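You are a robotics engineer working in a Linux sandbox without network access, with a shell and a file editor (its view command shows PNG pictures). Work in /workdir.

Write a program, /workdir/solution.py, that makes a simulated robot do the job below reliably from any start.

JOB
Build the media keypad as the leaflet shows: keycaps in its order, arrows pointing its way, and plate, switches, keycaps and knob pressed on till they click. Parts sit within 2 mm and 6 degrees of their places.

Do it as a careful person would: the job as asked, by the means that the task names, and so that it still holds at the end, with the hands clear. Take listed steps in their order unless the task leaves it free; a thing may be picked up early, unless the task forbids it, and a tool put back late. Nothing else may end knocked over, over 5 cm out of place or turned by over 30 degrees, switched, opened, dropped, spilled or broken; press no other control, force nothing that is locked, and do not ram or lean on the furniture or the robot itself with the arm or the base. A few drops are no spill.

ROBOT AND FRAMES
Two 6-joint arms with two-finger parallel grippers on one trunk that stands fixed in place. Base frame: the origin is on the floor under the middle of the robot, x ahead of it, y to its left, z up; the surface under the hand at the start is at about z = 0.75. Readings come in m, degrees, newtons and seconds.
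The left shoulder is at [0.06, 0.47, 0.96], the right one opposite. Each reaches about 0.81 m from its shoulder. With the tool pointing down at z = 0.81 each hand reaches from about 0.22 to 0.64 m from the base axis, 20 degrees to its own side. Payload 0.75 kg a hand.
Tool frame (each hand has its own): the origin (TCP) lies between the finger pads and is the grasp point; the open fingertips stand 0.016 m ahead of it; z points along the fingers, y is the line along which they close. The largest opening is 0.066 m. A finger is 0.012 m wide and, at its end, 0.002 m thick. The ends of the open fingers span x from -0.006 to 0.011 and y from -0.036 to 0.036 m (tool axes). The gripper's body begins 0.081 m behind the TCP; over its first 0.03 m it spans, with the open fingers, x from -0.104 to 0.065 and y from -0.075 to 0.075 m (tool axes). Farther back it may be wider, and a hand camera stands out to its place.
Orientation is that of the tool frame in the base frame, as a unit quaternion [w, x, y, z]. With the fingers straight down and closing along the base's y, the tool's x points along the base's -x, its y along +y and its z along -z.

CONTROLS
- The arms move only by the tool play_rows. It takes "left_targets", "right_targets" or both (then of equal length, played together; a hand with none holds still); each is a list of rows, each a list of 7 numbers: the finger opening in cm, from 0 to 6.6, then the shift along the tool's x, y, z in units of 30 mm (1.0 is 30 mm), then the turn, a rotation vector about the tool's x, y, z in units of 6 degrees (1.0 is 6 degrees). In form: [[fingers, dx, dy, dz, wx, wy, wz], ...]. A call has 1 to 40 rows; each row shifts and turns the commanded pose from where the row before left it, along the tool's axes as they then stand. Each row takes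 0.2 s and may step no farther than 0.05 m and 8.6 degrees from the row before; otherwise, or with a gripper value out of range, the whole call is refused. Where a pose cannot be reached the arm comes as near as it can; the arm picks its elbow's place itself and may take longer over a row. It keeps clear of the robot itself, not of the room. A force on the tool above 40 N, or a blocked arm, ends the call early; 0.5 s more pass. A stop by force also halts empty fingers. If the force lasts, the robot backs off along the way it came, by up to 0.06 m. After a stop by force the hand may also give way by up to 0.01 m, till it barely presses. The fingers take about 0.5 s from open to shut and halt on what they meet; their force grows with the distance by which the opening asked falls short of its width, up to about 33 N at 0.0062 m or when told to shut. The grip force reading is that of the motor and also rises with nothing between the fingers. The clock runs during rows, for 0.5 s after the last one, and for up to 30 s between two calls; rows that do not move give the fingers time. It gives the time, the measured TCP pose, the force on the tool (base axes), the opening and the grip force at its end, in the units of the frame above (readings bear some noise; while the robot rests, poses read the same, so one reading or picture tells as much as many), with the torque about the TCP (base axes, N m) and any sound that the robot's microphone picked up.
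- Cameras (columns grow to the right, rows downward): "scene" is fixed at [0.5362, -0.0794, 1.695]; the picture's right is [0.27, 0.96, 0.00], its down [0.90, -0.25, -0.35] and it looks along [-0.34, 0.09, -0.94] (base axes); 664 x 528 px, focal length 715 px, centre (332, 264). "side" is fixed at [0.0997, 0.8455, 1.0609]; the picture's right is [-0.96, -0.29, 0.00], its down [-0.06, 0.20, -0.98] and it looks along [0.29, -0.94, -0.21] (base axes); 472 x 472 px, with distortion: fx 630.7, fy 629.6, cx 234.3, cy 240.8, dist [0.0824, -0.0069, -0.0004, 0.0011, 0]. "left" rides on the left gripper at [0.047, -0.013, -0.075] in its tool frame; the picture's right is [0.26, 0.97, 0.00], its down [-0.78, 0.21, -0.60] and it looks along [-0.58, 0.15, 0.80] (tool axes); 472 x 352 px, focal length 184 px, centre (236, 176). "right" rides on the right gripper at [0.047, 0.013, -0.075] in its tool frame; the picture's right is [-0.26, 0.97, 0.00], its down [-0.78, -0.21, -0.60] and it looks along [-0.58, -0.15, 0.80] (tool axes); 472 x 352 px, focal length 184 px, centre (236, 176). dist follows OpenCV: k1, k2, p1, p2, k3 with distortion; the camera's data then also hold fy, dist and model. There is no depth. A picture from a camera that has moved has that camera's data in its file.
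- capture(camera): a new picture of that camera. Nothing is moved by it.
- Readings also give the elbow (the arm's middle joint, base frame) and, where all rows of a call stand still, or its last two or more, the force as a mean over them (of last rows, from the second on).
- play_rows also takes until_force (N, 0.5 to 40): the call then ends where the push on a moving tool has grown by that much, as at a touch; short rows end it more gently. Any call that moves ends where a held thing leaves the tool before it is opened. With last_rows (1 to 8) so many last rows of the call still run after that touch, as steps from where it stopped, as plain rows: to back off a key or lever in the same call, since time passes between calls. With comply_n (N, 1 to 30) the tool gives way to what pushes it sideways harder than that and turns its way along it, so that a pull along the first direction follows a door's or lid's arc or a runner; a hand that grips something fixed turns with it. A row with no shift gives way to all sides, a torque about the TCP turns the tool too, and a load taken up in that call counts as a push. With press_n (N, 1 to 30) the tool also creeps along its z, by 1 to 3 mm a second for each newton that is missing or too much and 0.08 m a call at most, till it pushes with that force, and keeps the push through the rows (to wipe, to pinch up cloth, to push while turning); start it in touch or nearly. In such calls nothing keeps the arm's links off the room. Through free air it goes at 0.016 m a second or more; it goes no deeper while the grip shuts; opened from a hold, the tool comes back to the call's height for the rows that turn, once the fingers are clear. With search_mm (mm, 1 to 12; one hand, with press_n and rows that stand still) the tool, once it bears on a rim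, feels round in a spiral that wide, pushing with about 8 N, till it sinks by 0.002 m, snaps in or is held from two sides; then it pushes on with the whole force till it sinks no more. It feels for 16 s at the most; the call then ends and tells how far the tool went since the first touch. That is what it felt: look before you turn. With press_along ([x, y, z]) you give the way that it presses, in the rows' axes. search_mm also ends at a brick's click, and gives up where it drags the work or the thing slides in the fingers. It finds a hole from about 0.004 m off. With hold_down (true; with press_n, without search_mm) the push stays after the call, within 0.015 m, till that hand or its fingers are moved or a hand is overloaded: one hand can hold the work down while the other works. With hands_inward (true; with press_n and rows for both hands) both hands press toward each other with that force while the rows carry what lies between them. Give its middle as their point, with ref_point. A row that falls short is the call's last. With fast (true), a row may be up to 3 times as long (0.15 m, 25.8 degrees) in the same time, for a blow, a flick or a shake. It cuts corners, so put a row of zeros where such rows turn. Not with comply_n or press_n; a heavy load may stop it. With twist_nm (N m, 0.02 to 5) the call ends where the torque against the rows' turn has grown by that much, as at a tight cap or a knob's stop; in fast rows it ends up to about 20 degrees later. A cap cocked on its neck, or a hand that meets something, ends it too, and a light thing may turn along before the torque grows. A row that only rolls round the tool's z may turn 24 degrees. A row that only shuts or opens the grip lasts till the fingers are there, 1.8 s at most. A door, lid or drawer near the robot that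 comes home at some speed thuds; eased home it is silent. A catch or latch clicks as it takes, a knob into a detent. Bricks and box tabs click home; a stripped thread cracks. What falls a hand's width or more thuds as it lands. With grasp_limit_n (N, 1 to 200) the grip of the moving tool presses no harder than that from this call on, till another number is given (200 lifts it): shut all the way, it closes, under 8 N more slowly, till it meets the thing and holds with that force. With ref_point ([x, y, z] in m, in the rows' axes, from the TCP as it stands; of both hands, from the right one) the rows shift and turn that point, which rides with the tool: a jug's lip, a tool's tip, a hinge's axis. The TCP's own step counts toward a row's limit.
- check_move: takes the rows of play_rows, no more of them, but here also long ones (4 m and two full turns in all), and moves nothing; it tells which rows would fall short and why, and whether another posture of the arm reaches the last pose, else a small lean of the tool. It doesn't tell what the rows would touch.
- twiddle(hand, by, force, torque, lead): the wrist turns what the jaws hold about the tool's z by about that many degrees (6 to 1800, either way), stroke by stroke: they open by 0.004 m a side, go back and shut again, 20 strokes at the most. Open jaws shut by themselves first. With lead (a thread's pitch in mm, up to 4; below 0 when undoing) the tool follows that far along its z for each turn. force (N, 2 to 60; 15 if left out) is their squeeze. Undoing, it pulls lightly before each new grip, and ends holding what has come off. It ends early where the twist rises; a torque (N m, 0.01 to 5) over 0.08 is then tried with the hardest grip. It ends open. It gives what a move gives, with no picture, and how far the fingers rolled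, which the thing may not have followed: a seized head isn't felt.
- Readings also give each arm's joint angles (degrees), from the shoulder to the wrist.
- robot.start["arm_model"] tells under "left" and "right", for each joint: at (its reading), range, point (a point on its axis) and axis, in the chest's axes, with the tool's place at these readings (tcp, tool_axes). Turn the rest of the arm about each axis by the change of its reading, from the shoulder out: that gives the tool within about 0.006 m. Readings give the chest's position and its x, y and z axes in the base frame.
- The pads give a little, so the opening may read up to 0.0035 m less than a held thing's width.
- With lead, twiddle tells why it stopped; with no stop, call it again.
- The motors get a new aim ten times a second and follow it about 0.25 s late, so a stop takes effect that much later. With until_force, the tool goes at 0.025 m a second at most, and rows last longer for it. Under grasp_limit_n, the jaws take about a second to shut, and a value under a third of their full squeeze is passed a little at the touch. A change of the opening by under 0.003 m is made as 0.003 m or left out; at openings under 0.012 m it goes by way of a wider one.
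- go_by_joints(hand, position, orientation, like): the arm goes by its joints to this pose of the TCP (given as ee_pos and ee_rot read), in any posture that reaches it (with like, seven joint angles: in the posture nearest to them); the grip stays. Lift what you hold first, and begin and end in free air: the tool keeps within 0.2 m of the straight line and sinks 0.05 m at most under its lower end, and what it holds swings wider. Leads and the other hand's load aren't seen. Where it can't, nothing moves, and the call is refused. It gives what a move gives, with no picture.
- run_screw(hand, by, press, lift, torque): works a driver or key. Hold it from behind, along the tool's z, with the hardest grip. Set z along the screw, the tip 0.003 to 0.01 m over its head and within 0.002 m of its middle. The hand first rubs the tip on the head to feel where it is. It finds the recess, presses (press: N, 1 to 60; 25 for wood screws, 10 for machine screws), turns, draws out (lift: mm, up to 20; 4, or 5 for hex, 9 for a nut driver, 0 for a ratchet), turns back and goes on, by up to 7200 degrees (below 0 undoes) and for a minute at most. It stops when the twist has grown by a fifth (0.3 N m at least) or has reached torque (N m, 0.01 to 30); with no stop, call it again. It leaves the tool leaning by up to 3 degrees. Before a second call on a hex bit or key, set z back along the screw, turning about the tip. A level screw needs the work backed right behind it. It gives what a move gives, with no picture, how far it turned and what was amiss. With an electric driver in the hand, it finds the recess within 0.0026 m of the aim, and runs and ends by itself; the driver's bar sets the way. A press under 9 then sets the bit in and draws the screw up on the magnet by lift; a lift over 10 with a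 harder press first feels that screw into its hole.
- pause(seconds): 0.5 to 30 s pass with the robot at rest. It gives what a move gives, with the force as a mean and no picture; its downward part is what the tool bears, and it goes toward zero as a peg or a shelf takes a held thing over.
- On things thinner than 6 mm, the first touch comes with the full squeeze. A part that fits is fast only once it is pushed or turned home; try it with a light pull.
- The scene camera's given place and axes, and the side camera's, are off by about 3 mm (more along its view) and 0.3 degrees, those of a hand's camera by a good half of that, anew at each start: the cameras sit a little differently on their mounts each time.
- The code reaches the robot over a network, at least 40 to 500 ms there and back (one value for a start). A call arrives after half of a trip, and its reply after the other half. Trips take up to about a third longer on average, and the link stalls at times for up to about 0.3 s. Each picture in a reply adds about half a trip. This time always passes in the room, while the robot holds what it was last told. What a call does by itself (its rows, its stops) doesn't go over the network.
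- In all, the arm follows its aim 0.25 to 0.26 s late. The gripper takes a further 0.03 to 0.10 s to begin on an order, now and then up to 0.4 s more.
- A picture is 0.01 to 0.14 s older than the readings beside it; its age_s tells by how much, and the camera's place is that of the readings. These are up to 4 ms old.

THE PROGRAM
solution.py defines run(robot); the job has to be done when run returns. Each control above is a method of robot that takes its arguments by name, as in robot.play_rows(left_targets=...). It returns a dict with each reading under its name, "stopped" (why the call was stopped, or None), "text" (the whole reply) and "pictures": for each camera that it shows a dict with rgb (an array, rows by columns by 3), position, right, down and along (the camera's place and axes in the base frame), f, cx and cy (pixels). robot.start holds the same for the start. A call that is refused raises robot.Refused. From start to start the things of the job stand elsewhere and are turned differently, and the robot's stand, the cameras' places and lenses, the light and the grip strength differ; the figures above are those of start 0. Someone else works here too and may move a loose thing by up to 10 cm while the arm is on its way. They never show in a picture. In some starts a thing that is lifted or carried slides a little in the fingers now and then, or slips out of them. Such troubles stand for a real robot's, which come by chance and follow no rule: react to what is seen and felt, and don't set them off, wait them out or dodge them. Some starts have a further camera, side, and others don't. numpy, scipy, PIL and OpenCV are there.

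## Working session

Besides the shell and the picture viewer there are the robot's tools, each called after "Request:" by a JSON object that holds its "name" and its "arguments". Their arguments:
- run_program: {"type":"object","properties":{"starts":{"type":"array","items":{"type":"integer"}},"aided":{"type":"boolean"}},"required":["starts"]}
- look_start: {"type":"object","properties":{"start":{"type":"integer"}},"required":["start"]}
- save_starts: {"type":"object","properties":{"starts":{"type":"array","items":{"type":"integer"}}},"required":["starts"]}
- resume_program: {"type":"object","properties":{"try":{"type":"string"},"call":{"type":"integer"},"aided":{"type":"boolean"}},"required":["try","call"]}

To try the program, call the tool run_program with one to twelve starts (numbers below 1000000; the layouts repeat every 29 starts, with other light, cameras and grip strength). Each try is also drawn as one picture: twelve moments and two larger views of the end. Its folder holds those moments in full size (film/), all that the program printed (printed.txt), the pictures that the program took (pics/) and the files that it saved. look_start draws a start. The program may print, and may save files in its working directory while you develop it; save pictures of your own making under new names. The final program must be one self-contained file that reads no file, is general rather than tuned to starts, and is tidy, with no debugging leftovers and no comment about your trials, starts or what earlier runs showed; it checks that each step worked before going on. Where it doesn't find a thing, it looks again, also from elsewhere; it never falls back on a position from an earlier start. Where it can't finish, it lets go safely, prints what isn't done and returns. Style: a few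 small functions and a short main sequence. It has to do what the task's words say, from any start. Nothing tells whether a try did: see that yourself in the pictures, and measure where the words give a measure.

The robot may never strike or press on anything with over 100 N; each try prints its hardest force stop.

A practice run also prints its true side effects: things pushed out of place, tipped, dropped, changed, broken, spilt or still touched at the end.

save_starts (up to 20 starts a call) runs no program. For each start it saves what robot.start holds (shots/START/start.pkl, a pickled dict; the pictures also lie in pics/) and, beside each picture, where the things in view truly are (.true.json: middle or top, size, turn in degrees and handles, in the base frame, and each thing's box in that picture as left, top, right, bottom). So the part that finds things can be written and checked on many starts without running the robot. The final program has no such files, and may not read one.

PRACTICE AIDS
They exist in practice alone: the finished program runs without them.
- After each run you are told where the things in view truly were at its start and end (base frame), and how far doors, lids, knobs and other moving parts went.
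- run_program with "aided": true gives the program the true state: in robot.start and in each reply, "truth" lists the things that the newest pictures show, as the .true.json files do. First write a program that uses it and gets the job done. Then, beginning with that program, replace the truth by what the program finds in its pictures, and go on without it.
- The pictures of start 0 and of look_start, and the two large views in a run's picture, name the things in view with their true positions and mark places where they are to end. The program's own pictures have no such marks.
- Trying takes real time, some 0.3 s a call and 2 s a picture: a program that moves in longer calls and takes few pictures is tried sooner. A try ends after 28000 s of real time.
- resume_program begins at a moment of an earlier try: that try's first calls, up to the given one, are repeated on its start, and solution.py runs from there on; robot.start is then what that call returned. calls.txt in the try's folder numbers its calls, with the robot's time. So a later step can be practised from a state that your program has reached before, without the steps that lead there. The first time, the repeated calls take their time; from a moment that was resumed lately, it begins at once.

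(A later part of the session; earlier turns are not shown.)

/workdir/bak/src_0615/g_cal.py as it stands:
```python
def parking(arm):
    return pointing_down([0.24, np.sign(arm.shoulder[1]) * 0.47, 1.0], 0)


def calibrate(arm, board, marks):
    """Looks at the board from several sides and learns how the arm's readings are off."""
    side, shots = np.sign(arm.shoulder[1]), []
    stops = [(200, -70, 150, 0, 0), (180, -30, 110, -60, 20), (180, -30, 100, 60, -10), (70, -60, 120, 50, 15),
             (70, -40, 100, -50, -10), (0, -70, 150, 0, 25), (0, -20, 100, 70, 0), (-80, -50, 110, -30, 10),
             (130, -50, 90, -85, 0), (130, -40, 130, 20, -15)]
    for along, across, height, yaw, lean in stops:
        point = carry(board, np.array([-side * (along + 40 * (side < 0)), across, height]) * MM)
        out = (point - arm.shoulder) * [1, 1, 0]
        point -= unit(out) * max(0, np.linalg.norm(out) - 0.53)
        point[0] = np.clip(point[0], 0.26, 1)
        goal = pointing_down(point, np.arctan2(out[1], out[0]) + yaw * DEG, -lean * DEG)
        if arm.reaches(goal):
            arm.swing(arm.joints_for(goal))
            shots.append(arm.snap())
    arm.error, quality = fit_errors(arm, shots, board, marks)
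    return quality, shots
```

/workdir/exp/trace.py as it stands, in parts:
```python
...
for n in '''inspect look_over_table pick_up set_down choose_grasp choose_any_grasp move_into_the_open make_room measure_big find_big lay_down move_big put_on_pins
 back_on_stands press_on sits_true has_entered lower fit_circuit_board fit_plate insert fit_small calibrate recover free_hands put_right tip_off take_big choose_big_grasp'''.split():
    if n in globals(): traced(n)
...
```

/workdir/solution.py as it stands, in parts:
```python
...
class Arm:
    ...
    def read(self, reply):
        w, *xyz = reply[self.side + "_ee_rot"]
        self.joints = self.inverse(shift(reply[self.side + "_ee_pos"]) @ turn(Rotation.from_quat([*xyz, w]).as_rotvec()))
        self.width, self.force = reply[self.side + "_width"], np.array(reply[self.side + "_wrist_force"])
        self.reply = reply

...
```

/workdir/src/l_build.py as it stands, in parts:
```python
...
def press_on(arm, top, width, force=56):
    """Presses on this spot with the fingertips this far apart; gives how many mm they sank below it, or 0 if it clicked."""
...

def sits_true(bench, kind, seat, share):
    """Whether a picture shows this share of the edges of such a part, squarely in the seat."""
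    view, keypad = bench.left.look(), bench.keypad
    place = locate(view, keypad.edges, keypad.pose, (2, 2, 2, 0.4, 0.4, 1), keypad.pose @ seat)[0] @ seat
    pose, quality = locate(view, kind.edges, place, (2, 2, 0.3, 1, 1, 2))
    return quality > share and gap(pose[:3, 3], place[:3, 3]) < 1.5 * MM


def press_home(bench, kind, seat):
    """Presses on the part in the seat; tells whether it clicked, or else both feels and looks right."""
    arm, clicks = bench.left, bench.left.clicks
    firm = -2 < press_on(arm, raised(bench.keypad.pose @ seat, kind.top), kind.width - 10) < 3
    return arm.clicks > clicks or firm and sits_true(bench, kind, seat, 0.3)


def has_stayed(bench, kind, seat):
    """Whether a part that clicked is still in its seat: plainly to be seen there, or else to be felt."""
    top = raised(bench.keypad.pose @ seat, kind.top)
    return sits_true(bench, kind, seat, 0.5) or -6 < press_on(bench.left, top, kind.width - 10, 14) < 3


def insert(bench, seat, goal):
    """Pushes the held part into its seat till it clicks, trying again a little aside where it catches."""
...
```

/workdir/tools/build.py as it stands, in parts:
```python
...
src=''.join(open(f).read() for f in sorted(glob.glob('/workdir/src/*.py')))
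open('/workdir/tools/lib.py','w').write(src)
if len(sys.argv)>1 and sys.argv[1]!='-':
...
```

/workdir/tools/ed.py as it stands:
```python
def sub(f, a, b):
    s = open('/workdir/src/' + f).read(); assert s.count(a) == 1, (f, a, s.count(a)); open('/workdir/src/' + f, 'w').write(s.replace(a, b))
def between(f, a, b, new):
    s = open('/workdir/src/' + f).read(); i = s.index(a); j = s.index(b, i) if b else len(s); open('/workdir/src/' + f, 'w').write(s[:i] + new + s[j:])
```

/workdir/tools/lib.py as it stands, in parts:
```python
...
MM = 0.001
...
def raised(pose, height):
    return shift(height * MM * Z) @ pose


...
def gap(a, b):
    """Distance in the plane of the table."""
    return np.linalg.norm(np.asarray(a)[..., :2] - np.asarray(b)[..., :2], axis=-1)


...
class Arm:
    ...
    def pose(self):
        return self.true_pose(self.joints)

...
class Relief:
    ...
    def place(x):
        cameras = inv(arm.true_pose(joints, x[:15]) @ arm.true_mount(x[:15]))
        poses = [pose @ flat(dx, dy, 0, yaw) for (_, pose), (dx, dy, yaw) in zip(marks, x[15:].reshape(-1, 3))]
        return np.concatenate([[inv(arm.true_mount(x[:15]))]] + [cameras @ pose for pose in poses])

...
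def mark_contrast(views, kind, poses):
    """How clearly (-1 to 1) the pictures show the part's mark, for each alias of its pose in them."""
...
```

```bash
cd /workdir/tools && python3 - <<'E'
import sys
sys.path.insert(0,'/workdir/tools')
from ed import *
sub('l_build.py','''def sits_true(bench, kind, seat, share):
    """Whether a picture shows this share of the edges of such a part, squarely in the seat."""''','''def looks_seated(bench, kind, seat):
    """How plainly (up to about 1) a picture shows the edges and the mark of such a part, squarely in the seat."""''')
sub('l_build.py','''    return quality > share and gap(pose[:3, 3], place[:3, 3]) < 1.5 * MM''','''    return quality + 0.3 * mark_contrast([view], kind, [pose])[0] if gap(pose[:3, 3], place[:3, 3]) < 1.5 * MM else 0''')
sub('l_build.py','firm and sits_true(bench, kind, seat, 0.3)','firm and looks_seated(bench, kind, seat) > 0.3')
sub('l_build.py','''    """Whether a part that clicked is still in its seat: plainly to be seen there, or else to be felt."""
    top = raised(bench.keypad.pose @ seat, kind.top)
    return sits_true(bench, kind, seat, 0.5) or -6 < press_on(bench.left, top, kind.width - 10, 14) < 3''','''    """Whether a part that clicked is still in its seat: plainly to be seen there, or else both seen faintly and felt."""
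    look, top = looks_seated(bench, kind, seat), raised(bench.keypad.pose @ seat, kind.top)
    return look > 0.5 or look > 0.3 and -6 < press_on(bench.left, top, kind.width - 10, 14) < 3''')
E
cd /workdir; sed -i 's/press_on sits_true/press_on looks_seated/' exp/trace.py; cat exp/e42.py; sed -n 80,140p exp/trace.py; grep -nE "TROUBLE|FAKE|tip_off|!!" runs/100_start508/out.txt | cut -c1-200 | head -50;  grep -nE "TROUBLE|FAKE|tip_off|!!" runs/100_start509/out.txt | cut -c1-200 | head -60
```

```text
has_stayed_ = has_stayed
def has_stayed(bench, kind, seat):
    seen = sits_true(bench, kind, seat, 0.5)
    felt = seen or -6 < press_on(bench.left, raised(bench.keypad.pose @ seat, kind.top), kind.width - 10, 14) < 3
    say('STAYED', kind.name, seen, felt)
    return seen or felt
push_till_click_ = push_till_click
def push_till_click(arm, most, clicks):
    low = push_till_click_(arm, most, clicks); f = sys._getframe(1)
    if f.f_code.co_name == 'press_on': say('LEVEL', most, '%.1f' % ((f.f_locals['goal'][2, 3] - low) / MM))
    return low
# a false click, once a run, for one kind of part: the hand lets go above the seat
FAKE = dict(done=False)
lower_ = lower
def lower(arm, goal, entry):
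    import os
    s = int(os.getcwd().split('start')[-1])
    if not FAKE['done'] and arm.part is KINDS[s % 7]:
        FAKE['done'] = True; say('FAKE CLICK', arm.part.name)
        arm.settle(raised(goal @ shift([0, (7, -9, 9)[s % 3] * MM, 0]), entry + 2), -Z); arm.clicks += 1
        return entry
    return lower_(arm, goal, entry)
    if step < 4 * MM: say('slide', fmt(inv(goal) @ a.pose), 'F', a.force)
Arm.slide = slide
settle_ = Arm.settle
def settle(a, goal, *r):
    n = SPY.n; settle_(a, goal, *r); say('settle', SPY.n - n, fmt(inv(goal) @ a.pose))
Arm.settle = settle
push_ = Arm.push
def push(a, rest, force, rows=4):
    push_(a, rest, force, rows); say('push', force, fmt(inv(a.true_pose(rest)) @ a.pose), 'F', a.force)
Arm.push = push
grip_ = Arm.set_grip
def set_grip(a, width, **k):
    grip_(a, width, **k)
    if width == 0: say('width', a.width)
Arm.set_grip = set_grip
seat_ = look_at_seat
def look_at_seat(bench, seat, give):
    pose = seat_(bench, seat, give); a = bench.left; say('seen', (inv(pose @ seat) @ a.pose @ a.held)[:3, 3] / MM, 'hold %.1f' % (carry(inv(a.held), FINGERTIP)[2] / MM)); return pose
main_ = run
def run(robot):
    global SPY
    SPY = Spy(robot)
    try: globals().get('main', main_)(SPY)
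    except (Trouble, Enough) as e: print('GAVE UP', e)
    except Exception: say(traceback.format_exc()); print(traceback.format_exc().strip().split('\n')[-1])
    say('end #%d t%.0f cpu %.0f pics %d' % (SPY.n, SPY.t, time.process_time(), len(PICS))); print('end #%d' % SPY.n)
    pickle.dump(PICS, open('pics.pkl', 'wb'))
65:   !! 112 ['heard: snap'] None [2.5, -1.1, 25.8]
102:   FAKE CLICK switch -1.922367082900439 7.743872335573138
105:   TROUBLE fake
198:   > tip_off #425 t631  1.000
209:    !! 440 ['heard: thud'] None [0.9, -3.4, -14.6]
232:  TROUBLE a switch is missing
318:   > tip_off #708 t1066  -1.000
353:  TROUBLE a switch is missing
452:   > tip_off #1024 t1581  1.000
463:    !! 1039 [] stopped in row 5 (left hand): the held thing left the tool; the commanded pose is now the measured one [1.3, -1.5, 1.1]
464:    TROUBLE the left arm was stopped: stopped in row 5 (left hand): the held thing left the tool; the commanded pose is now the measured one
594:   > tip_off #1353 t2115  -1.000
627:  TROUBLE a switch is missing
729:   > tip_off #1667 t2596  1.000
764:  TROUBLE a switch is missing
846:   > tip_off #1950 t3033  -1.000
879:  TROUBLE a switch is missing
969:   > tip_off #2250 t3509  1.000
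1003:  TROUBLE a switch is missing
65:   !! 125 ['heard: snap'] None [-0.6, 0.5, 26.3]
101:   !! 167 ['heard: snap'] None [0.2, 0.8, 10.4]
131:   !! 196 ['heard: snap'] None [1.2, -1.0, 9.8]
164:   !! 230 ['heard: snap'] None [-0.4, 0.9, 24.8]
223:    !! 310 ['heard: snap'] None [-0.2, 1.4, 8.4]
269:    !! 354 ['heard: snap'] None [2.4, -2.3, 10.6]
313:   FAKE CLICK blue keycap -1.230896612382405 6.5026971695749545
316:   TROUBLE fake
359:   !! 452 ['heard: snap'] None [0.7, -8.7, 22.0]
400:   !! 487 ['heard: snap'] None [1.5, 0.4, 24.6]
459:   !! 557 ['heard: snap'] None [3.5, -2.3, 23.4]
488:   !! 592 ['heard: snap'] None [2.4, -0.1, 11.2]
522:   FAKE CLICK red keycap 1.6115051151730222 7.845953537447726
525:   TROUBLE fake
528:   !! 655 ['heard: thud'] None [-0.1, -0.5, -6.2]
572:   > tip_off #778 t1007  -1.000
607:    !! 834 [] stopped in row 3 (left hand): the force on the tool passed its limit at 42 N (the readings are from after the stop); the commanded pose is now the measured one [1.0, -1.7, 0.1]
611:  TROUBLE a red keycap is missing
660:   > tip_off #967 t1289  1.000
693:  TROUBLE a red keycap is missing
739:   > tip_off #1144 t1550  -1.000
773:  TROUBLE a red keycap is missing
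822:   > tip_off #1333 t1832  1.000
855:  TROUBLE a red keycap is missing
901:   > tip_off #1510 t2091  -1.000
936:    !! 1570 [] stopped in row 3 (left hand): the force on the tool passed its limit at 42 N (the readings are from after the stop); the commanded pose is now the measured one [5.2, -4.0, 1.8]
940:  TROUBLE a red keycap is missing
979:   > tip_off #1685 t2334  1.000
1014:    !! 1743 [] stopped in row 3 (left hand): the force on the tool passed its limit at 42 N (the readings are from after the stop); the commanded pose is now the measured one [-2.5, 1.0, 1.0]
1018:  TROUBLE a red keycap is missing
1064:   > tip_off #1870 t2607  -1.000
1098:  TROUBLE a red keycap is missing
```

View /workdir/runs/100_start509/film.png

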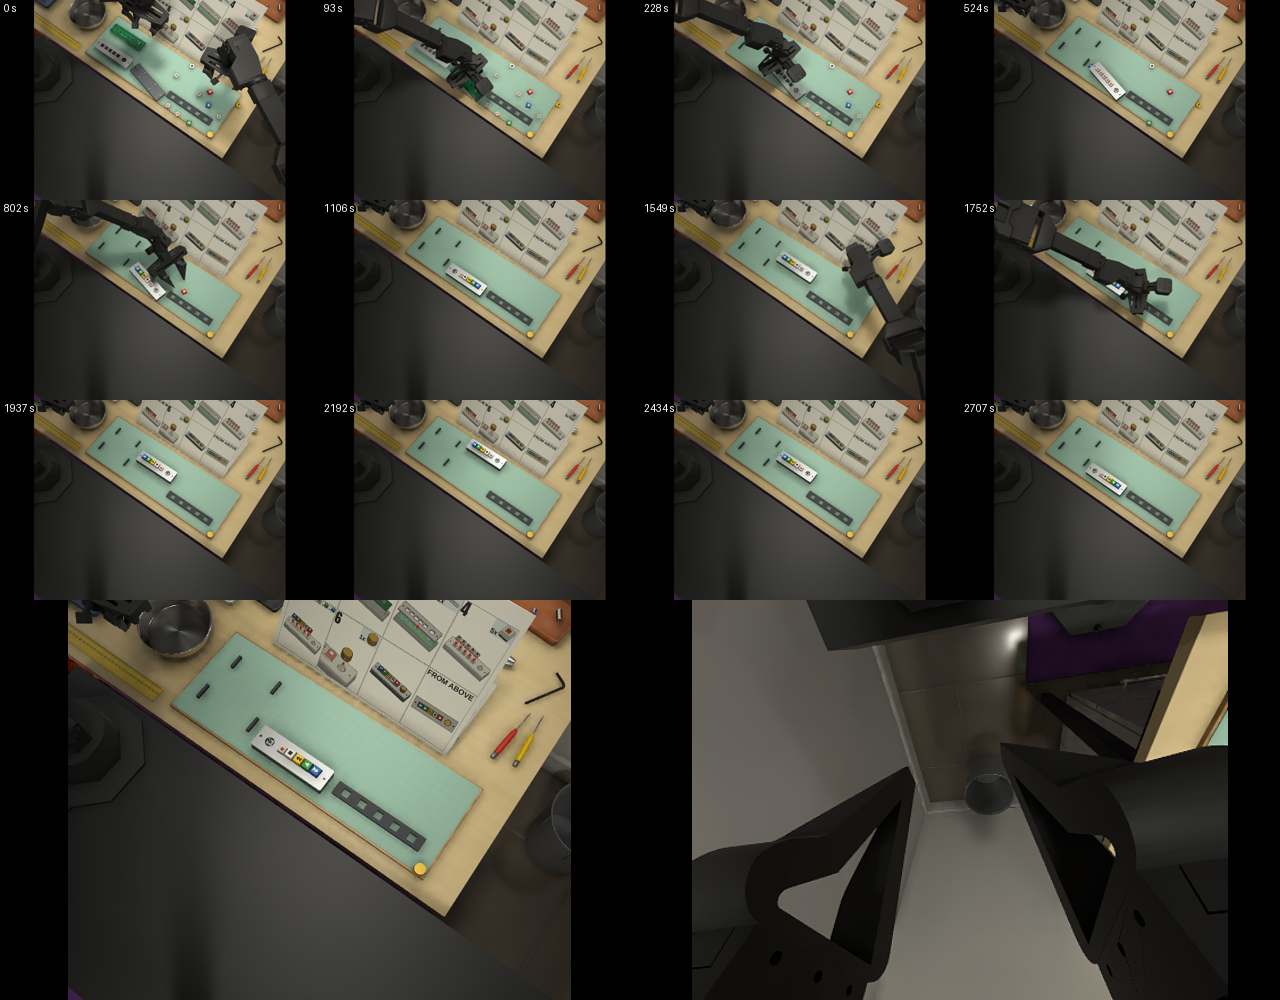

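```bash
cd /workdir && python3 tools/build.py && cat tools/build.py && cat src/a_base.py && sed -n 1,60p src/b_shapes.py && cat src/e_room.py; python3 -m pyflakes solution.py 2>&1 | head
```

```text
import sys,glob
src=''.join(open(f).read() for f in sorted(glob.glob('/workdir/src/*.py')))
open('/workdir/tools/lib.py','w').write(src)
if len(sys.argv)>1 and sys.argv[1]!='-':
    src+='\n\n'+''.join(open(f).read()+'\n' for f in sys.argv[1:])
open('/workdir/solution.py','w').write(src)
"""Builds the media keypad: circuit board, plate, five switches, five keycaps and the knob, in the leaflet's order.

The scene camera finds the board and the parts roughly. Each arm is then calibrated against the board, and the hand
cameras measure every part before it is taken, in the fingers, and over its seat. Parts that lie the wrong way up are
set down and taken anew till they stand upright. The left hand fits each part and pushes till it clicks.

Poses are 4x4 matrices in m and radians; sizes given as bare numbers are in mm.
"""
import itertools
from contextlib import suppress
from dataclasses import dataclass, replace

import cv2
import numpy as np
from scipy.spatial.transform import Rotation

cv2.setNumThreads(1)

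MM = 0.001
DEG = np.pi / 180
X, Y, Z = np.eye(3)
MAT_Z = 0.761
TABLE_Z = 0.750


class Trouble(Exception):
    """A step did not work."""


class Stopped(Trouble):
    """The robot ended a move early."""


class Declined(Trouble):
    """The robot did not begin a move."""


class Missing(Trouble):
    """A part is nowhere on the table where a hand could take it."""


# ---------------------------------------------------------------- geometry

def unit(v):
    return v / (np.linalg.norm(v, axis=-1, keepdims=True) + 1e-12)


def turn(vector):
    """The 4x4 rotation (or a stack of them) for a rotation vector."""
    vector = np.asarray(vector, float)
    pose = np.tile(np.eye(4), vector.shape[:-1] + (1, 1))
    pose[..., :3, :3] = Rotation.from_rotvec(vector.reshape(-1, 3)).as_matrix().reshape(vector.shape + (3,))
    return pose


def shift(vector):
    vector = np.asarray(vector, float)
    pose = np.tile(np.eye(4), vector.shape[:-1] + (1, 1))
    pose[..., :3, 3] = vector
    return pose


def about(axis, angle):
    return turn(np.multiply.outer(angle, axis))


QUARTER_TURNS = about(Z, np.arange(4) * np.pi / 2)
HALF_TURNS = QUARTER_TURNS[::2]


def flat(x, y, z, yaw):
    return shift([x, y, z]) @ about(Z, yaw)


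def nudge(six):
    return shift(six[:3]) @ turn(six[3:])


def moved_to(pose, point):
    pose = np.array(pose)
    pose[..., :3, 3] = point
    return pose


def raised(pose, height):
    return shift(height * MM * Z) @ pose


def backed(pose, distance):
    return pose @ shift(-distance * MM * Z)


inv = np.linalg.inv


def rotate(pose, vectors):
    return vectors @ np.swapaxes(pose[..., :3, :3], -1, -2)


def carry(pose, points):
    points = np.asarray(points, float)
    return rotate(pose, points) + (pose[..., None, :3, 3] if points.ndim > 1 else pose[..., :3, 3])


def rotation_vector(pose):
    return Rotation.from_matrix(pose[..., :3, :3]).as_rotvec()


def yaw_of(pose):
    return np.arctan2(pose[1, 0], pose[0, 0])


def tilt_of(pose):
    return np.arccos(np.clip(pose[..., 2, 2], -1, 1))


def wrap(angle, period=2 * np.pi):
    return (angle + period / 2) % period - period / 2


def gap(a, b):
    """Distance in the plane of the table."""
    return np.linalg.norm(np.asarray(a)[..., :2] - np.asarray(b)[..., :2], axis=-1)


def pointing_down(point, yaw, lean=0.0):
    """A tool pose; it leans about the line along which the fingers close."""
    return shift(point) @ about(Z, yaw) @ about(Y, np.pi + np.asarray(lean))


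# ---------------------------------------------------------------- shapes (sizes in mm)

def oblong(length, width=None, x=0.0, y=0.0):
    return np.array([[-1, -1], [1, -1], [1, 1], [-1, 1]]) * [length / 2, (width or length) / 2] + [x, y]


def disc(diameter, x=0.0, y=0.0, corners=20):
    angles = np.arange(corners) * 2 * np.pi / corners
    return diameter / 2 * np.c_[np.cos(angles), np.sin(angles)] + [x, y]


def at_height(outline, z):
    return np.c_[outline, np.full(len(outline), z)] * MM


def edge(a, b, spacing, normal=Z, other=None, smooth=False):
    """Rows of point, direction, the normals of both faces, whether it shows only as a contour, and a tint."""
    count = max(1, round(np.linalg.norm(b - a) / (spacing * MM)))
    points = a + np.outer((np.arange(count) + 1) / (count + 1), b - a)
    rest = np.r_[unit(b - a), normal, normal if other is None else other, smooth, 0, 0, 0]
    return np.c_[points, np.tile(rest, (count, 1))]


def rim(outline, z, spacing=3, normal=Z):
    corners = at_height(outline, z)
    return np.vstack([edge(a, b, spacing, normal) for a, b in zip(corners, np.roll(corners, -1, 0))])


def tinted(edges, tint):
    """These edges, known by this change of red, green and blue from their inside to their outside."""
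    return edges + np.pad(tint, (13, 0))


def solid(lower, z0, upper, z1, spacing=3, smooth=False):
    """The edges of a convex body between two outlines."""
    low, high = at_height(lower, z0), at_height(upper, z1)
    faces = unit(np.cross(np.roll(low, -1, 0) - low, high - low))
    return np.vstack([rows for i in range(len(low)) for rows in (
        edge(low[i - 1], low[i], spacing, faces[i - 1], -Z), edge(high[i - 1], high[i], spacing, faces[i - 1], Z),
        edge(low[i], high[i], spacing, faces[i - 1], faces[i], smooth))])


def finger_edges(side):
    """The outline of one open fingertip, as the hand camera sees it."""
    ends = np.array([(15.5, 50.4, -20), (8.3, 34.8, 15.7), (8.3, 33, 15.7), (-1.5, 33, 15.7), (-14.1, 36.4, -20)])
    ends = ends * [1, side, 1] * MM
    return np.vstack([edge(ends[i], ends[i + 1], spacing, -Z) for i, spacing in ((0, 3), (2, 1.5), (3, 3))])


def spots_along(outline):
    """Places for a keycap that stands on its side against this outline, with x toward it."""
    for a, b in zip(outline, np.roll(outline, -1, 0)):
        count, inward = int(np.linalg.norm(b - a) / 26), np.arctan2(*(b - a)[::-1]) + np.pi / 2
        for i in range(count):
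            yield flat(*(a + (b - a) * (i + 0.5) / count) * MM, 8.5 * MM, inward) @ shift(-4.5 * MM * X)


FINGER_EDGES = np.vstack([finger_edges(-1), finger_edges(1)])
MAT_EDGES = tinted(rim(oblong(582, 202), 0, 6), [3, -3, 0])
RACK = oblong(190, 28, 165, -55)
# ---------------------------------------------------------------- keeping clear of things

MARGINS = np.array([-2, 0, 1, 2, 3, 5, 8, 12])
LEAFLET_LEAN = 27 * DEG
TABLE_CORNER = np.array([360, -269, 0])         # near right, from the leaflet's foot
DETOURS = [(0, 0, 0), (15, 0, 0), (35, 0, 0), (35, 40, 40), (70, 20, 20), (70, 90, 90), (70, 90, 0), (70, 0, 90),
           (120, 60, 60), (120, 150, 150), (120, 150, 0), (120, 0, 150)]        # up, and toward the shoulder at either end


def along_outline(outline, spacing):
    return np.vstack([np.linspace(a, b, int(np.linalg.norm(b - a) / spacing) + 1, endpoint=False)
                      for a, b in zip(outline, np.roll(outline, -1, 0))])


def hand_points(width):
    """Points all over a hand whose fingers stand `width` apart; those of its body lie a little outside it."""
    layers = []
    for z in (16, 12, 8, 4, 0, -7, -14, -22, -31, -40, -60):
        back, front, thick = [np.interp(z, (-40, -20, 16), sizes) for sizes in ((-22, -14, -1.5), (31, 16, 8.5), (31, 18, 2))]
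        layers += [(oblong(front - back, thick, (front + back) / 2, side * (width / MM + thick) / 2), z, 9 - z / 2)
                   for side in (-1, 1)]
    for outline, levels in ((oblong(58, 158), (-77, -102)), (oblong(28, 56, 55), (-66, -92)),
                            (oblong(60, 70, -78), (-91, -138, -168)), (disc(100, corners=12), (-130, -170, -220))):
        layers += [(outline, z, 16) for z in levels]
    return np.vstack([at_height(along_outline(outline, max(spacing, 5)), z) for outline, z, spacing in layers])


class Relief:
    """How high things stand around the board, with their outlines widened by each of MARGINS (mm)."""

    ORIGIN = np.array([450, 600])

    def __init__(self, board, leaflet, blocks):
        self.to_board = inv(board)
        x, y = np.meshgrid(np.arange(-450, 600) * MM, np.arange(-600, 400) * MM)
        (ax, ay, _, a), (bx, by, _, b) = (inv(leaflet) @ board)[:2]
        behind, beside = bx * x + by * y + b, abs(ax * x + ay * y + a)
        height = (TABLE_Z + (beside < 0.215) * np.clip(behind / np.tan(LEAFLET_LEAN), 0, 0.27)).astype(np.float32)
        for pose, outline, top in blocks:
            cover = np.zeros(height.shape, np.uint8)
            cv2.fillConvexPoly(cover, self.cells(carry(pose, at_height(outline, 0))), 1)
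            np.maximum(height, pose[2, 3] + top * MM, out=height, where=cover > 0)
        self.heights = {margin: (cv2.dilate if margin > 0 else cv2.erode)(height, cv2.getStructuringElement(
            cv2.MORPH_ELLIPSE if margin < 5 else cv2.MORPH_RECT, (2 * abs(margin) + 1,) * 2)) for margin in MARGINS}

    def cells(self, points):
        return (carry(self.to_board, points)[..., :2] / MM + self.ORIGIN + 0.5).astype(np.int32)

    def tops(self, points, margins):
        column, row = np.moveaxis(self.cells(points).clip(0, [1049, 999]), -1, 0)
        return [self.heights[margin].take(row * 1050 + column) for margin in margins]

    def room(self, points):
        """The widest margin that each set of points keeps, or -9 where it runs into something."""
        return np.r_[-9, MARGINS][sum((points[..., 2] > top).all(-1) for top in self.tops(points, MARGINS))]


def travel(arm, goal, relief):
    """Takes the hand and what it holds to the goal, as low as is safe."""
    points, routes = hand_points(arm.grip), []
    if arm.part:
        points = np.vstack([hand_points(arm.width), carry(arm.held, arm.part.corners)])
    for rise, *pulls in DETOURS:
        lifted = [shift(rise * MM * Z + pull * MM * unit(arm.shoulder - pose[:3, 3])) @ pose
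                  for pose, pull in zip((arm.pose, goal), pulls)]
        stops = np.clip([arm.joints, *arm.joints_for(np.array(lifted + [goal]))], LOWEST, HIGHEST)
        path = np.vstack([np.linspace(a, b, count) for a, b, count in zip(stops, stops[1:], (5, 30, 5))])
        rooms = [relief.room(carry(arm.true_pose(path), points) - sag * MM * Z) for sag in (2, 12)]
        routes.append((np.sum((12 - np.array(rooms)) ** 2 * [[4], [1]]) + rise + max(pulls), rise, stops))
    _, rise, stops = min(routes, key=lambda route: route[0])
    arm.play(arm.aim_for(stops[1 if rise else 3:]))
    arm.swing(stops[-1])                # rows add up small errors, and this clears them


python3.13: No module named pyflakes
```

```bash
cd /workdir && cat src/f_bench.py src/g_cal.py src/j_plan.py
```

```text
# ---------------------------------------------------------------- finding the board and calibrating

def top_view(view, image, frame, half, pixel):
    """The plane z = 0 of `frame` as seen from above, and the frame's x, y of each of its pixels."""
    grid = np.stack(np.meshgrid(*[np.arange(-h, h, pixel) for h in half]), -1)
    pixels = view.project(carry(frame, np.insert(grid, 2, 0, axis=-1).reshape(-1, 3))).reshape(grid.shape)
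    return sample(image * view.open, pixels), grid


def find_board(view):
    """The pose of the project board: its x runs to the robot's right, its y away from the robot."""
    found, (red, green, _) = [], np.moveaxis(view.image, -1, 0)
    for yaw in np.arange(-110, -69, 2) * DEG:
        frame = flat(0.4, 0.1, MAT_Z, yaw)
        mint, grid = top_view(view, np.clip((green - red) / (green + 40), -0.2, 0.2), frame, (0.65, 0.4), 3 * MM)
        pattern = np.pad(np.pad(np.zeros((55, 182), np.float32), 6, constant_values=1), 6, constant_values=-0.9)
        _, best, _, (column, row) = cv2.minMaxLoc(cv2.filter2D(mint, -1, pattern, borderType=cv2.BORDER_CONSTANT))
        found.append((best, frame @ shift([*grid[row, column], 0])))
    guess = max(found, key=lambda item: item[0])[1]
    place = lambda x: [inv(view.pose) @ guess @ flat(x[0], x[1], 0, x[2])]
    x, _ = align([(view, MAT_EDGES)], place, [0.01, 0.01, 2 * DEG], (6, 4, 2))
    x, quality = align([(view, MAT_EDGES), (view, RACK_EDGES)], lambda x: place(x) * 2, [0.01, 0.01, 2 * DEG], (2, 1.5), x)
    return guess @ flat(x[0], x[1], 0, x[2]), quality


def find_leaflet(view, board):
    """The pose of the middle of the leaflet's foot, at the height of the mat, from its border and the table's edges."""
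    dx, dy, yaw = np.mgrid[-30:31:2, -18:19, -4:4.1:0.25].reshape(3, -1)
    poses = board @ shift(np.c_[dx, dy + 132, 0 * dx] * MM) @ about(Z, yaw * DEG)
    red, _, blue = np.moveaxis(np.log(view.image + 5), -1, 0)

    def step(image, line, inward, most):
        inside, outside = [sample(image, view.project(carry(poses, (line + side * inward - 11 * Z) * MM))) for side in (2, -2)]
        return (inside - outside).clip(-most, most).sum(1)

    foot, side = np.linspace(-200 * X, 200 * X, 40), np.outer(np.arange(5, 60, 6), [0, np.sin(LEAFLET_LEAN), np.cos(LEAFLET_LEAN)])
    score = step(blue - red, foot, Y, 0.3) + step(blue - red, side - 210 * X, X, 0.3) + step(blue - red, side + 210 * X, -X, 0.3)
    score += step(red, np.linspace(TABLE_CORNER, TABLE_CORNER - 650 * X, 50), Y, 1)
    score += step(red, np.linspace(TABLE_CORNER, TABLE_CORNER + 260 * Y, 25), -X, 1)
    return poses[np.argmax(score - np.hypot(dx, 3 * dy) / 60)]


def spot_long_part(view, paint, board, edges, height, roll):
    """Poses at which the picture shows something like these edges beside this paint, this high over the mat and so far rolled."""
    level = np.median(edges[:, 2])
    frame, pixel, flat_edges = raised(board, height) @ shift(level * Z), 1.5 * MM, edges[abs(edges[:, 2] - level) < 6 * MM]
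    (paint, grid), *tops = [top_view(view, image, frame, (0.39, 0.17), pixel) for image in (paint, *np.moveaxis(view.image, -1, 0))]
    slopes = np.array([np.gradient(np.log(top + 20)) for top, _ in tops])
    lines = ((slopes[:, 1] + 1j * slopes[:, 0]) ** 2).sum(0)
    lines *= np.minimum(0.3 + 2 * cv2.blur(paint, (7, 7)), 1) / (abs(lines) + 0.03)
    lines = [cv2.GaussianBlur(half.copy(), (0, 0), 0.7) for half in (lines.real, lines.imag)]
    sight = (inv(frame) @ view.pose)[:3, 2]
    flatten = np.array([1, 1j, -(sight[0] + 1j * sight[1]) / min(sight[2], -0.5)])
    spins, scores = about(Z, np.arange(0, 360, 2) * DEG) @ about(X, roll) @ shift(-level * Z), []
    for spin in spins:
        cells = np.round(carry(spin, flat_edges[:, :3]) @ flatten / pixel) + 80 + 80j
        pattern = np.zeros((161, 161), complex)
        np.add.at(pattern, (cells.imag.astype(int), cells.real.astype(int)), -(rotate(spin, flat_edges[:, 3:6]) @ flatten) ** 2)
        scores.append(sum(cv2.filter2D(image, -1, half, borderType=cv2.BORDER_CONSTANT)
                          for image, half in zip(lines, (pattern.real, pattern.imag))))
    best, spin = np.max(scores, 0), np.argmax(scores, 0)
    guesses = [frame @ shift([*grid[peak], 0]) @ spins[spin[peak]] for peak in sorted(peaks(best, 2, 0), key=lambda peak: -best[peak])[:30]]
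    return [guess @ half_turn for guess in guesses for half_turn in HALF_TURNS]


def peaks(image, radius, least):
    return list(zip(*np.nonzero((image >= cv2.dilate(image, np.ones((2 * radius + 1,) * 2))) & (image > least))))


def fit_errors(arm, shots, board, marks):
    """Finds the arm's errors from hand-camera pictures of its fingertips, the board and `marks` (edges, rough pose)."""
    views, joints = [arm.view(*shot) for shot in shots], np.array([q for _, q in shots])
    fingers = View(dict(shots[0][0], rgb=np.percentile([picture["rgb"] for picture, _ in shots], 80, axis=0)))
    marks = [(MAT_EDGES, board), (RACK_EDGES, board)] + marks
    spread = np.r_[ERROR_SPREAD, [0] * 6, [3 * MM, 3 * MM, DEG] * (len(marks) - 2)]
    sights = [(fingers, FINGER_EDGES)] + [(view, edges) for edges, _ in marks for view in views]

    def place(x):
        cameras = inv(arm.true_pose(joints, x[:15]) @ arm.true_mount(x[:15]))
        poses = [pose @ flat(dx, dy, 0, yaw) for (_, pose), (dx, dy, yaw) in zip(marks, x[15:].reshape(-1, 3))]
        return np.concatenate([[inv(arm.true_mount(x[:15]))]] + [cameras @ pose for pose in poses])

    x = np.zeros(len(spread))
    for count, reaches in ((1, (12, 9, 6, 4, 2)), (1 + len(views), (35, 30, 25, 18, 12, 8, 5)),
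                           (len(sights), (10, 7, 5, 4, 3, 2, 2, 1.5))):
        x, quality = align(sights[:count], place, spread + 1e-9, reaches, x)
    return x[:15], quality


def parking(arm):
    """The arm's joints when it is drawn in, and when it is then swung outward, out of the scene camera's sight."""
    eye, swings = np.array(arm.robot.start["pictures"]["scene"]["position"]), np.sign(arm.shoulder[1]) * np.arange(0, 121, 15) * DEG
    bases = shift(arm.shoulder) @ about(Z, swings)
    poses = bases @ pointing_down([0.18, 0, 0.04], 0)
    stops = arm.inverse(poses)
    elbows, wrists = carry(bases @ about(Y, stops[:, 1]), UPPER_ARM), carry(poses, -HAND * Z)
    limbs = np.linspace([bases[:, :3, 3], elbows, wrists], [elbows, wrists, poses[:, :3, 3]], 5, axis=1).reshape(15, -1, 1, 3) - eye
    radii = np.r_[[0.05] * 5, [0.04] * 5, 0.06, 0.08, 0.11, 0.08, 0.05][:, None, None]
    sights = unit(at_height(np.mgrid[230:581:30, -280:481:30].reshape(2, -1).T, MAT_Z / MM) - eye)
    hidden = ((np.linalg.norm(np.cross(limbs, sights), axis=-1) < radii) & ((limbs * sights).sum(-1) > 0)).any(0).mean(-1)
    return stops[0], stops[np.argmin(hidden + 0.01 * abs(swings))]


def calibrate(arm, board, marks):
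    """Looks at the board from several sides and learns how the arm's readings are off."""
    side, shots, arm.error = np.sign(arm.shoulder[1]), [], 0 * arm.error
    stops = [(200, -70, 150, 0, 0), (180, -30, 110, -60, 20), (180, -30, 100, 60, -10), (70, -60, 120, 50, 15),
             (70, -40, 100, -50, -10), (0, -70, 150, 0, 25), (0, -20, 100, 70, 0), (-80, -50, 110, -30, 10),
             (130, -50, 90, -85, 0), (130, -40, 130, 20, -15)]
    for along, across, height, yaw, lean in stops:
        point = carry(board, np.array([-side * (along + 40 * (side < 0)), across, height]) * MM)
        out = (point - arm.shoulder) * [1, 1, 0]
        point -= unit(out) * max(0, np.linalg.norm(out) - 0.53)
        point[0] = np.clip(point[0], 0.26, 1)
        goal = pointing_down(point, np.arctan2(out[1], out[0]) + yaw * DEG, -lean * DEG)
        if arm.reaches(goal):
            arm.swing(arm.joints_for(goal))
            shots.append(arm.snap())
    arm.error, quality = fit_errors(arm, shots, board, marks)
    if quality < 0.3:
        raise Trouble(f"the {arm.side} hand's camera does not show the board as expected")


# ---------------------------------------------------------------- choosing grasps

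APPROACH = 30               # mm along the fingers
REGRASP = 10                # the cost of setting a part down and taking it anew
YAWS, LEANS, SLANTS = np.arange(0, 360, 30), np.arange(-50, 51, 5), np.arange(0, 360, 5)


def gripping(height, slant=0.0, depth=0.0, x=0.0):
    """The tool's pose in a part's frame, its tips `depth` past the point at this height."""
    return pointing_down(np.array([x, 0, height]) * MM, 0, slant) @ shift(depth * MM * Z - FINGERTIP)


def opening(kind):
    return (kind.width + 8) * MM


def strain(arm, poses):
    """How awkward these poses are for the arm; infinite where it cannot come and go."""
    q = np.array([arm.joints_for(each) for each in (poses, backed(poses, APPROACH), raised(poses, 25))])
    slack = np.minimum(q - LOWEST, HIGHEST - q).min(0) / DEG
    cost = np.exp(-slack.clip(0) / [2, 2, 11, 10, 5, 4]) @ [4, 4, 16, 4, 4, 4] + 8 * (1 + poses[..., 2, 2])
    for failure in arm.shunned:
        cost += 12 * (abs(poses - failure) < [0.4, 0.4, 0.4, 12 * MM]).all((-2, -1))
    return np.where((slack > 0).all(-1) & (poses[..., 2, 2] < -0.5), cost, np.inf)


def effort(arm, poses, relief, width):
    """The strain of these poses, plus a cost for how near the hand comes to other things."""
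    cost = strain(arm, poses)
    room = relief.room(carry(poses[cost < np.inf], hand_points(width)))
    cost[cost < np.inf] += np.where(room < -2, np.inf, 16 * np.exp(-room / 2))
    return cost


def free_spots(bench, relief):
    """Clear places on the mat, spread out from where both hands reach."""
    points = carry(bench.board, at_height(np.mgrid[-270:271:6, -78:79:6].reshape(2, -1).T, 0))
    room = relief.room(points[:, None] + at_height(np.vstack([disc(26, corners=16), disc(12, corners=6)]), 1))
    order = np.argsort(abs(points[:, 1]) + abs(points[:, 0] - 0.33) / 2 - room * 0.01)
    spots = []
    for point in points[order][room[order] >= 5]:
        if all(gap(point, spot) > 25 * MM for spot in spots):
            spots.append(point)
    return shift(spots[:30])


def wall_spots(bench, relief):
    spots = bench.board @ WALL_SPOTS
    return spots[relief.room(carry(spots, at_height(np.mgrid[-16:1:4, -12:13:4].reshape(2, -1).T, -7))) >= 2]


class Regrasps:
    """The cheapest ways of getting a held part upright into the left hand by setting it down and taking it anew.

    A grasp's slant is the angle between the fingers and the part's own down, about the line along which they close.
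    """

    def __init__(self, bench, kind, relief):
        free = free_spots(bench, relief)
        self.spots = np.concatenate([free, wall_spots(bench, relief)]) if PROPPED in kind.rests else free
        poses = self.spots[:, None, None] @ about(Z, YAWS * DEG)[:, None] @ gripping(4.5, LEANS * DEG)
        self.efforts = np.array([effort(arm, poses, relief, opening(kind)) for arm in bench.arms])     # arm, spot, yaw, lean
        straight = np.max([np.roll(self.efforts[0, :, :, len(LEANS) // 2], 3 * i, 1) for i in range(4)], 0)
        at_wall = (np.arange(len(self.spots)) >= len(free))[:, None]
        self.holding = np.full((2, len(SLANTS)), np.inf)                                              # arm, slant
        for _ in range(5):
            self.letting_go = np.full((len(SLANTS), *straight.shape), np.inf)                          # tilt, spot, yaw
            for rest in kind.rests:
                taking = [(self.efforts + self.holding[:, None, None, np.round((LEANS - tilt) / 5).astype(int) % 72]).min((0, 3))
                          for tilt in (rest, -rest)]
                lying_so = np.minimum(taking[0], np.roll(taking[1], 6, 1))
                if rest in (0, 180):
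                    lying_so = np.minimum(lying_so, np.roll(lying_so, 3, 1))
                if rest == 0:
                    lying_so = np.minimum(lying_so, straight)
                lying_so = np.where(at_wall & (YAWS == 0) if rest == PROPPED else ~at_wall, lying_so, np.inf)
                for tilt, cost in ((rest, lying_so), (-rest, np.roll(lying_so, 6, 1))):
                    topple = (wrap(SLANTS - tilt, 360) / (8 if rest else 17)) ** 4
                    self.letting_go = np.minimum(self.letting_go, REGRASP + cost + topple[:, None, None])
            self.holding = np.array([[self.placings(hand, slant).min() for slant in SLANTS] for hand in (0, 1)])

    def placings(self, hand, slant):
        """The whole cost by spot, yaw and lean at which this hand may set the part down."""
        return self.efforts[hand] + np.moveaxis(self.letting_go[np.round((LEANS - slant) / 5).astype(int) % 72], 0, -1)

    def best_placing(self, hand, slant):
        costs = self.placings(hand, slant)
        spot, yaw, lean = np.unravel_index(np.argmin(costs), costs.shape)
        return self.spots[spot] @ pointing_down(0 * Z, YAWS[yaw] * DEG, LEANS[lean] * DEG)


def choose_grasp(bench, thing, seat, reluctance):
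    """The arm and grasp with which best to take the part, and that grasp's effort; `reluctance` weighs against regrasps."""
    kind, relief = thing.kind, bench.relief(without=thing)
    turns = about(Z, np.linspace(0, 2 * np.pi, max(4, kind.turns), endpoint=False))
    fitting = strain(bench.left, seat @ HALF_TURNS @ gripping(kind.hold)).clip(0, 999)
    grasps = turns @ gripping(kind.hold)
    costs = effort(bench.left, thing.pose @ grasps, relief, opening(kind))
    costs += [fitting[0], np.inf, fitting[1], np.inf] if kind.turns == 1 else fitting.min()
    options = [(costs - fitting.min(), bench.left, grasps)]
    if options[0][0].min() > REGRASP + reluctance:
        for arm, onward in zip(bench.arms, Regrasps(bench, kind, relief).holding):
            for x, height, fault in [(0, 4.5, 0), (0, 7.8, 8)] + [(-4, 4.5, 4), (4, 4.5, 4)] * (kind is not KNOB):
                grasps = turns[:, None] @ gripping(kind.middle, SLANTS * DEG, max(kind.middle - height, -0.8), x)
                costs = effort(arm, thing.pose @ grasps, relief, opening(kind)) + onward + fault + reluctance
                options.append((costs.ravel(), arm, grasps.reshape(-1, 4, 4)))
    costs, arm, grasps = min(options, key=lambda option: option[0].min())
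    grasp = grasps[np.argmin(costs)]
    return arm, grasp, effort(arm, thing.pose @ grasp[None], relief, opening(kind))[0] if costs.min() < np.inf else np.inf


def choose_any_grasp(bench, thing):
    """Like `choose_grasp`, for a hemmed-in part that may be taken by any two sides or corners; also gives the opening."""
    relief, corners, options = bench.relief(without=thing), carry(thing.pose, thing.kind.corners), []
    low = corners[:, 2].min()
    height = max(4.5, (thing.point[2] - low) / MM - 2)
    for spin, (higher, fault) in itertools.product(about(Z, np.arange(0, 360, 10) * DEG), ((0, 0), (3.5, 60))):
        tools = shift([*thing.point[:2], low]) @ spin @ gripping(height + higher, LEANS * DEG)
        width = 2 * abs((corners - thing.point) @ spin[:3, 1]).max() + 6 * MM
        for arm in bench.arms:
            costs = effort(arm, tools, relief, width) + (width - opening(thing.kind)) / (2 * MM) + fault
            options.append((arm, inv(thing.pose) @ tools[np.argmin(costs)], costs.min(), width))
    return min(options, key=lambda option: option[2])


def seated_tools(bench, seat):
    """The poses at which the left hand, with its fingers across the keypad, has the part that it holds in the seat."""
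    arm = bench.left
    tools = seat @ about(Z, np.linspace(0, 2 * np.pi, arm.part.turns, endpoint=False)) @ inv(arm.held)
    across = abs(tools[:, 1, 1])
    return bench.keypad.pose @ tools[(across > max(0.95, across.max() - 1e-3)) & (tools[:, 2, 2] < -0.95)]
```

```bash
cd /workdir && python3 - <<'E'
import ast,re,collections
s=open('solution.py').read(); t=ast.parse(s)
names=collections.Counter(re.findall(r'[A-Za-z_]\w*',s))
for n in ast.walk(t):
    if isinstance(n,(ast.FunctionDef,ast.ClassDef)) and names[n.name]<2: print('unused',n.name)
for n in t.body:
    if isinstance(n,ast.Assign):
        for x in ast.walk(n.targets[0]):
            if isinstance(x,ast.Name) and names[x.id]<2: print('unused',x.id)
print(len(s.split('\n')), max(map(len,s.split('\n'))), 'open(' in s, 'truth' in s, s.count('print('))
E
sed -n '/^def fit_plate/,/^def look_at_seat/p' solution.py; cp solution.py bak/solution_102.py; cp -r src bak/src_102
```

```text
unused run
1887 151 True False 1
def fit_plate(bench):
    arm, (plate, circuit, keypad) = bench.left, bench.big
    if not arm.clicks:
        back_on_stands(bench, plate)
        measure_big(bench, circuit, arm.pose)
        if not circuit.lies_at(raised(keypad.pose @ HALF_TURNS, CIRCUIT_SEAT)):
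            fit_circuit_board(bench)
        put_on_pins(bench, plate, circuit, raised(HALF_TURNS[:1], PLATE_REST - CIRCUIT_SEAT), PIN_TOP - PLATE_REST)
        press_on(arm, raised(circuit.pose, PLATE_SEAT + 5 - CIRCUIT_SEAT), 28)
    if not arm.clicks:
        raise Trouble("the plate did not click")
    keypad.name, keypad.pose, keypad.edges = "keypad", raised(plate.pose, -PLATE_REST), lifted(PLATE_EDGES, PLATE_SEAT)
    keypad.blocks += [(oblong(160, 46), PLATE_SEAT + 5), (disc(16, KNOB_X), CIRCUIT_SEAT + 20)]
    bench.big = [keypad]


def look_at_seat(bench, seat, give):
```

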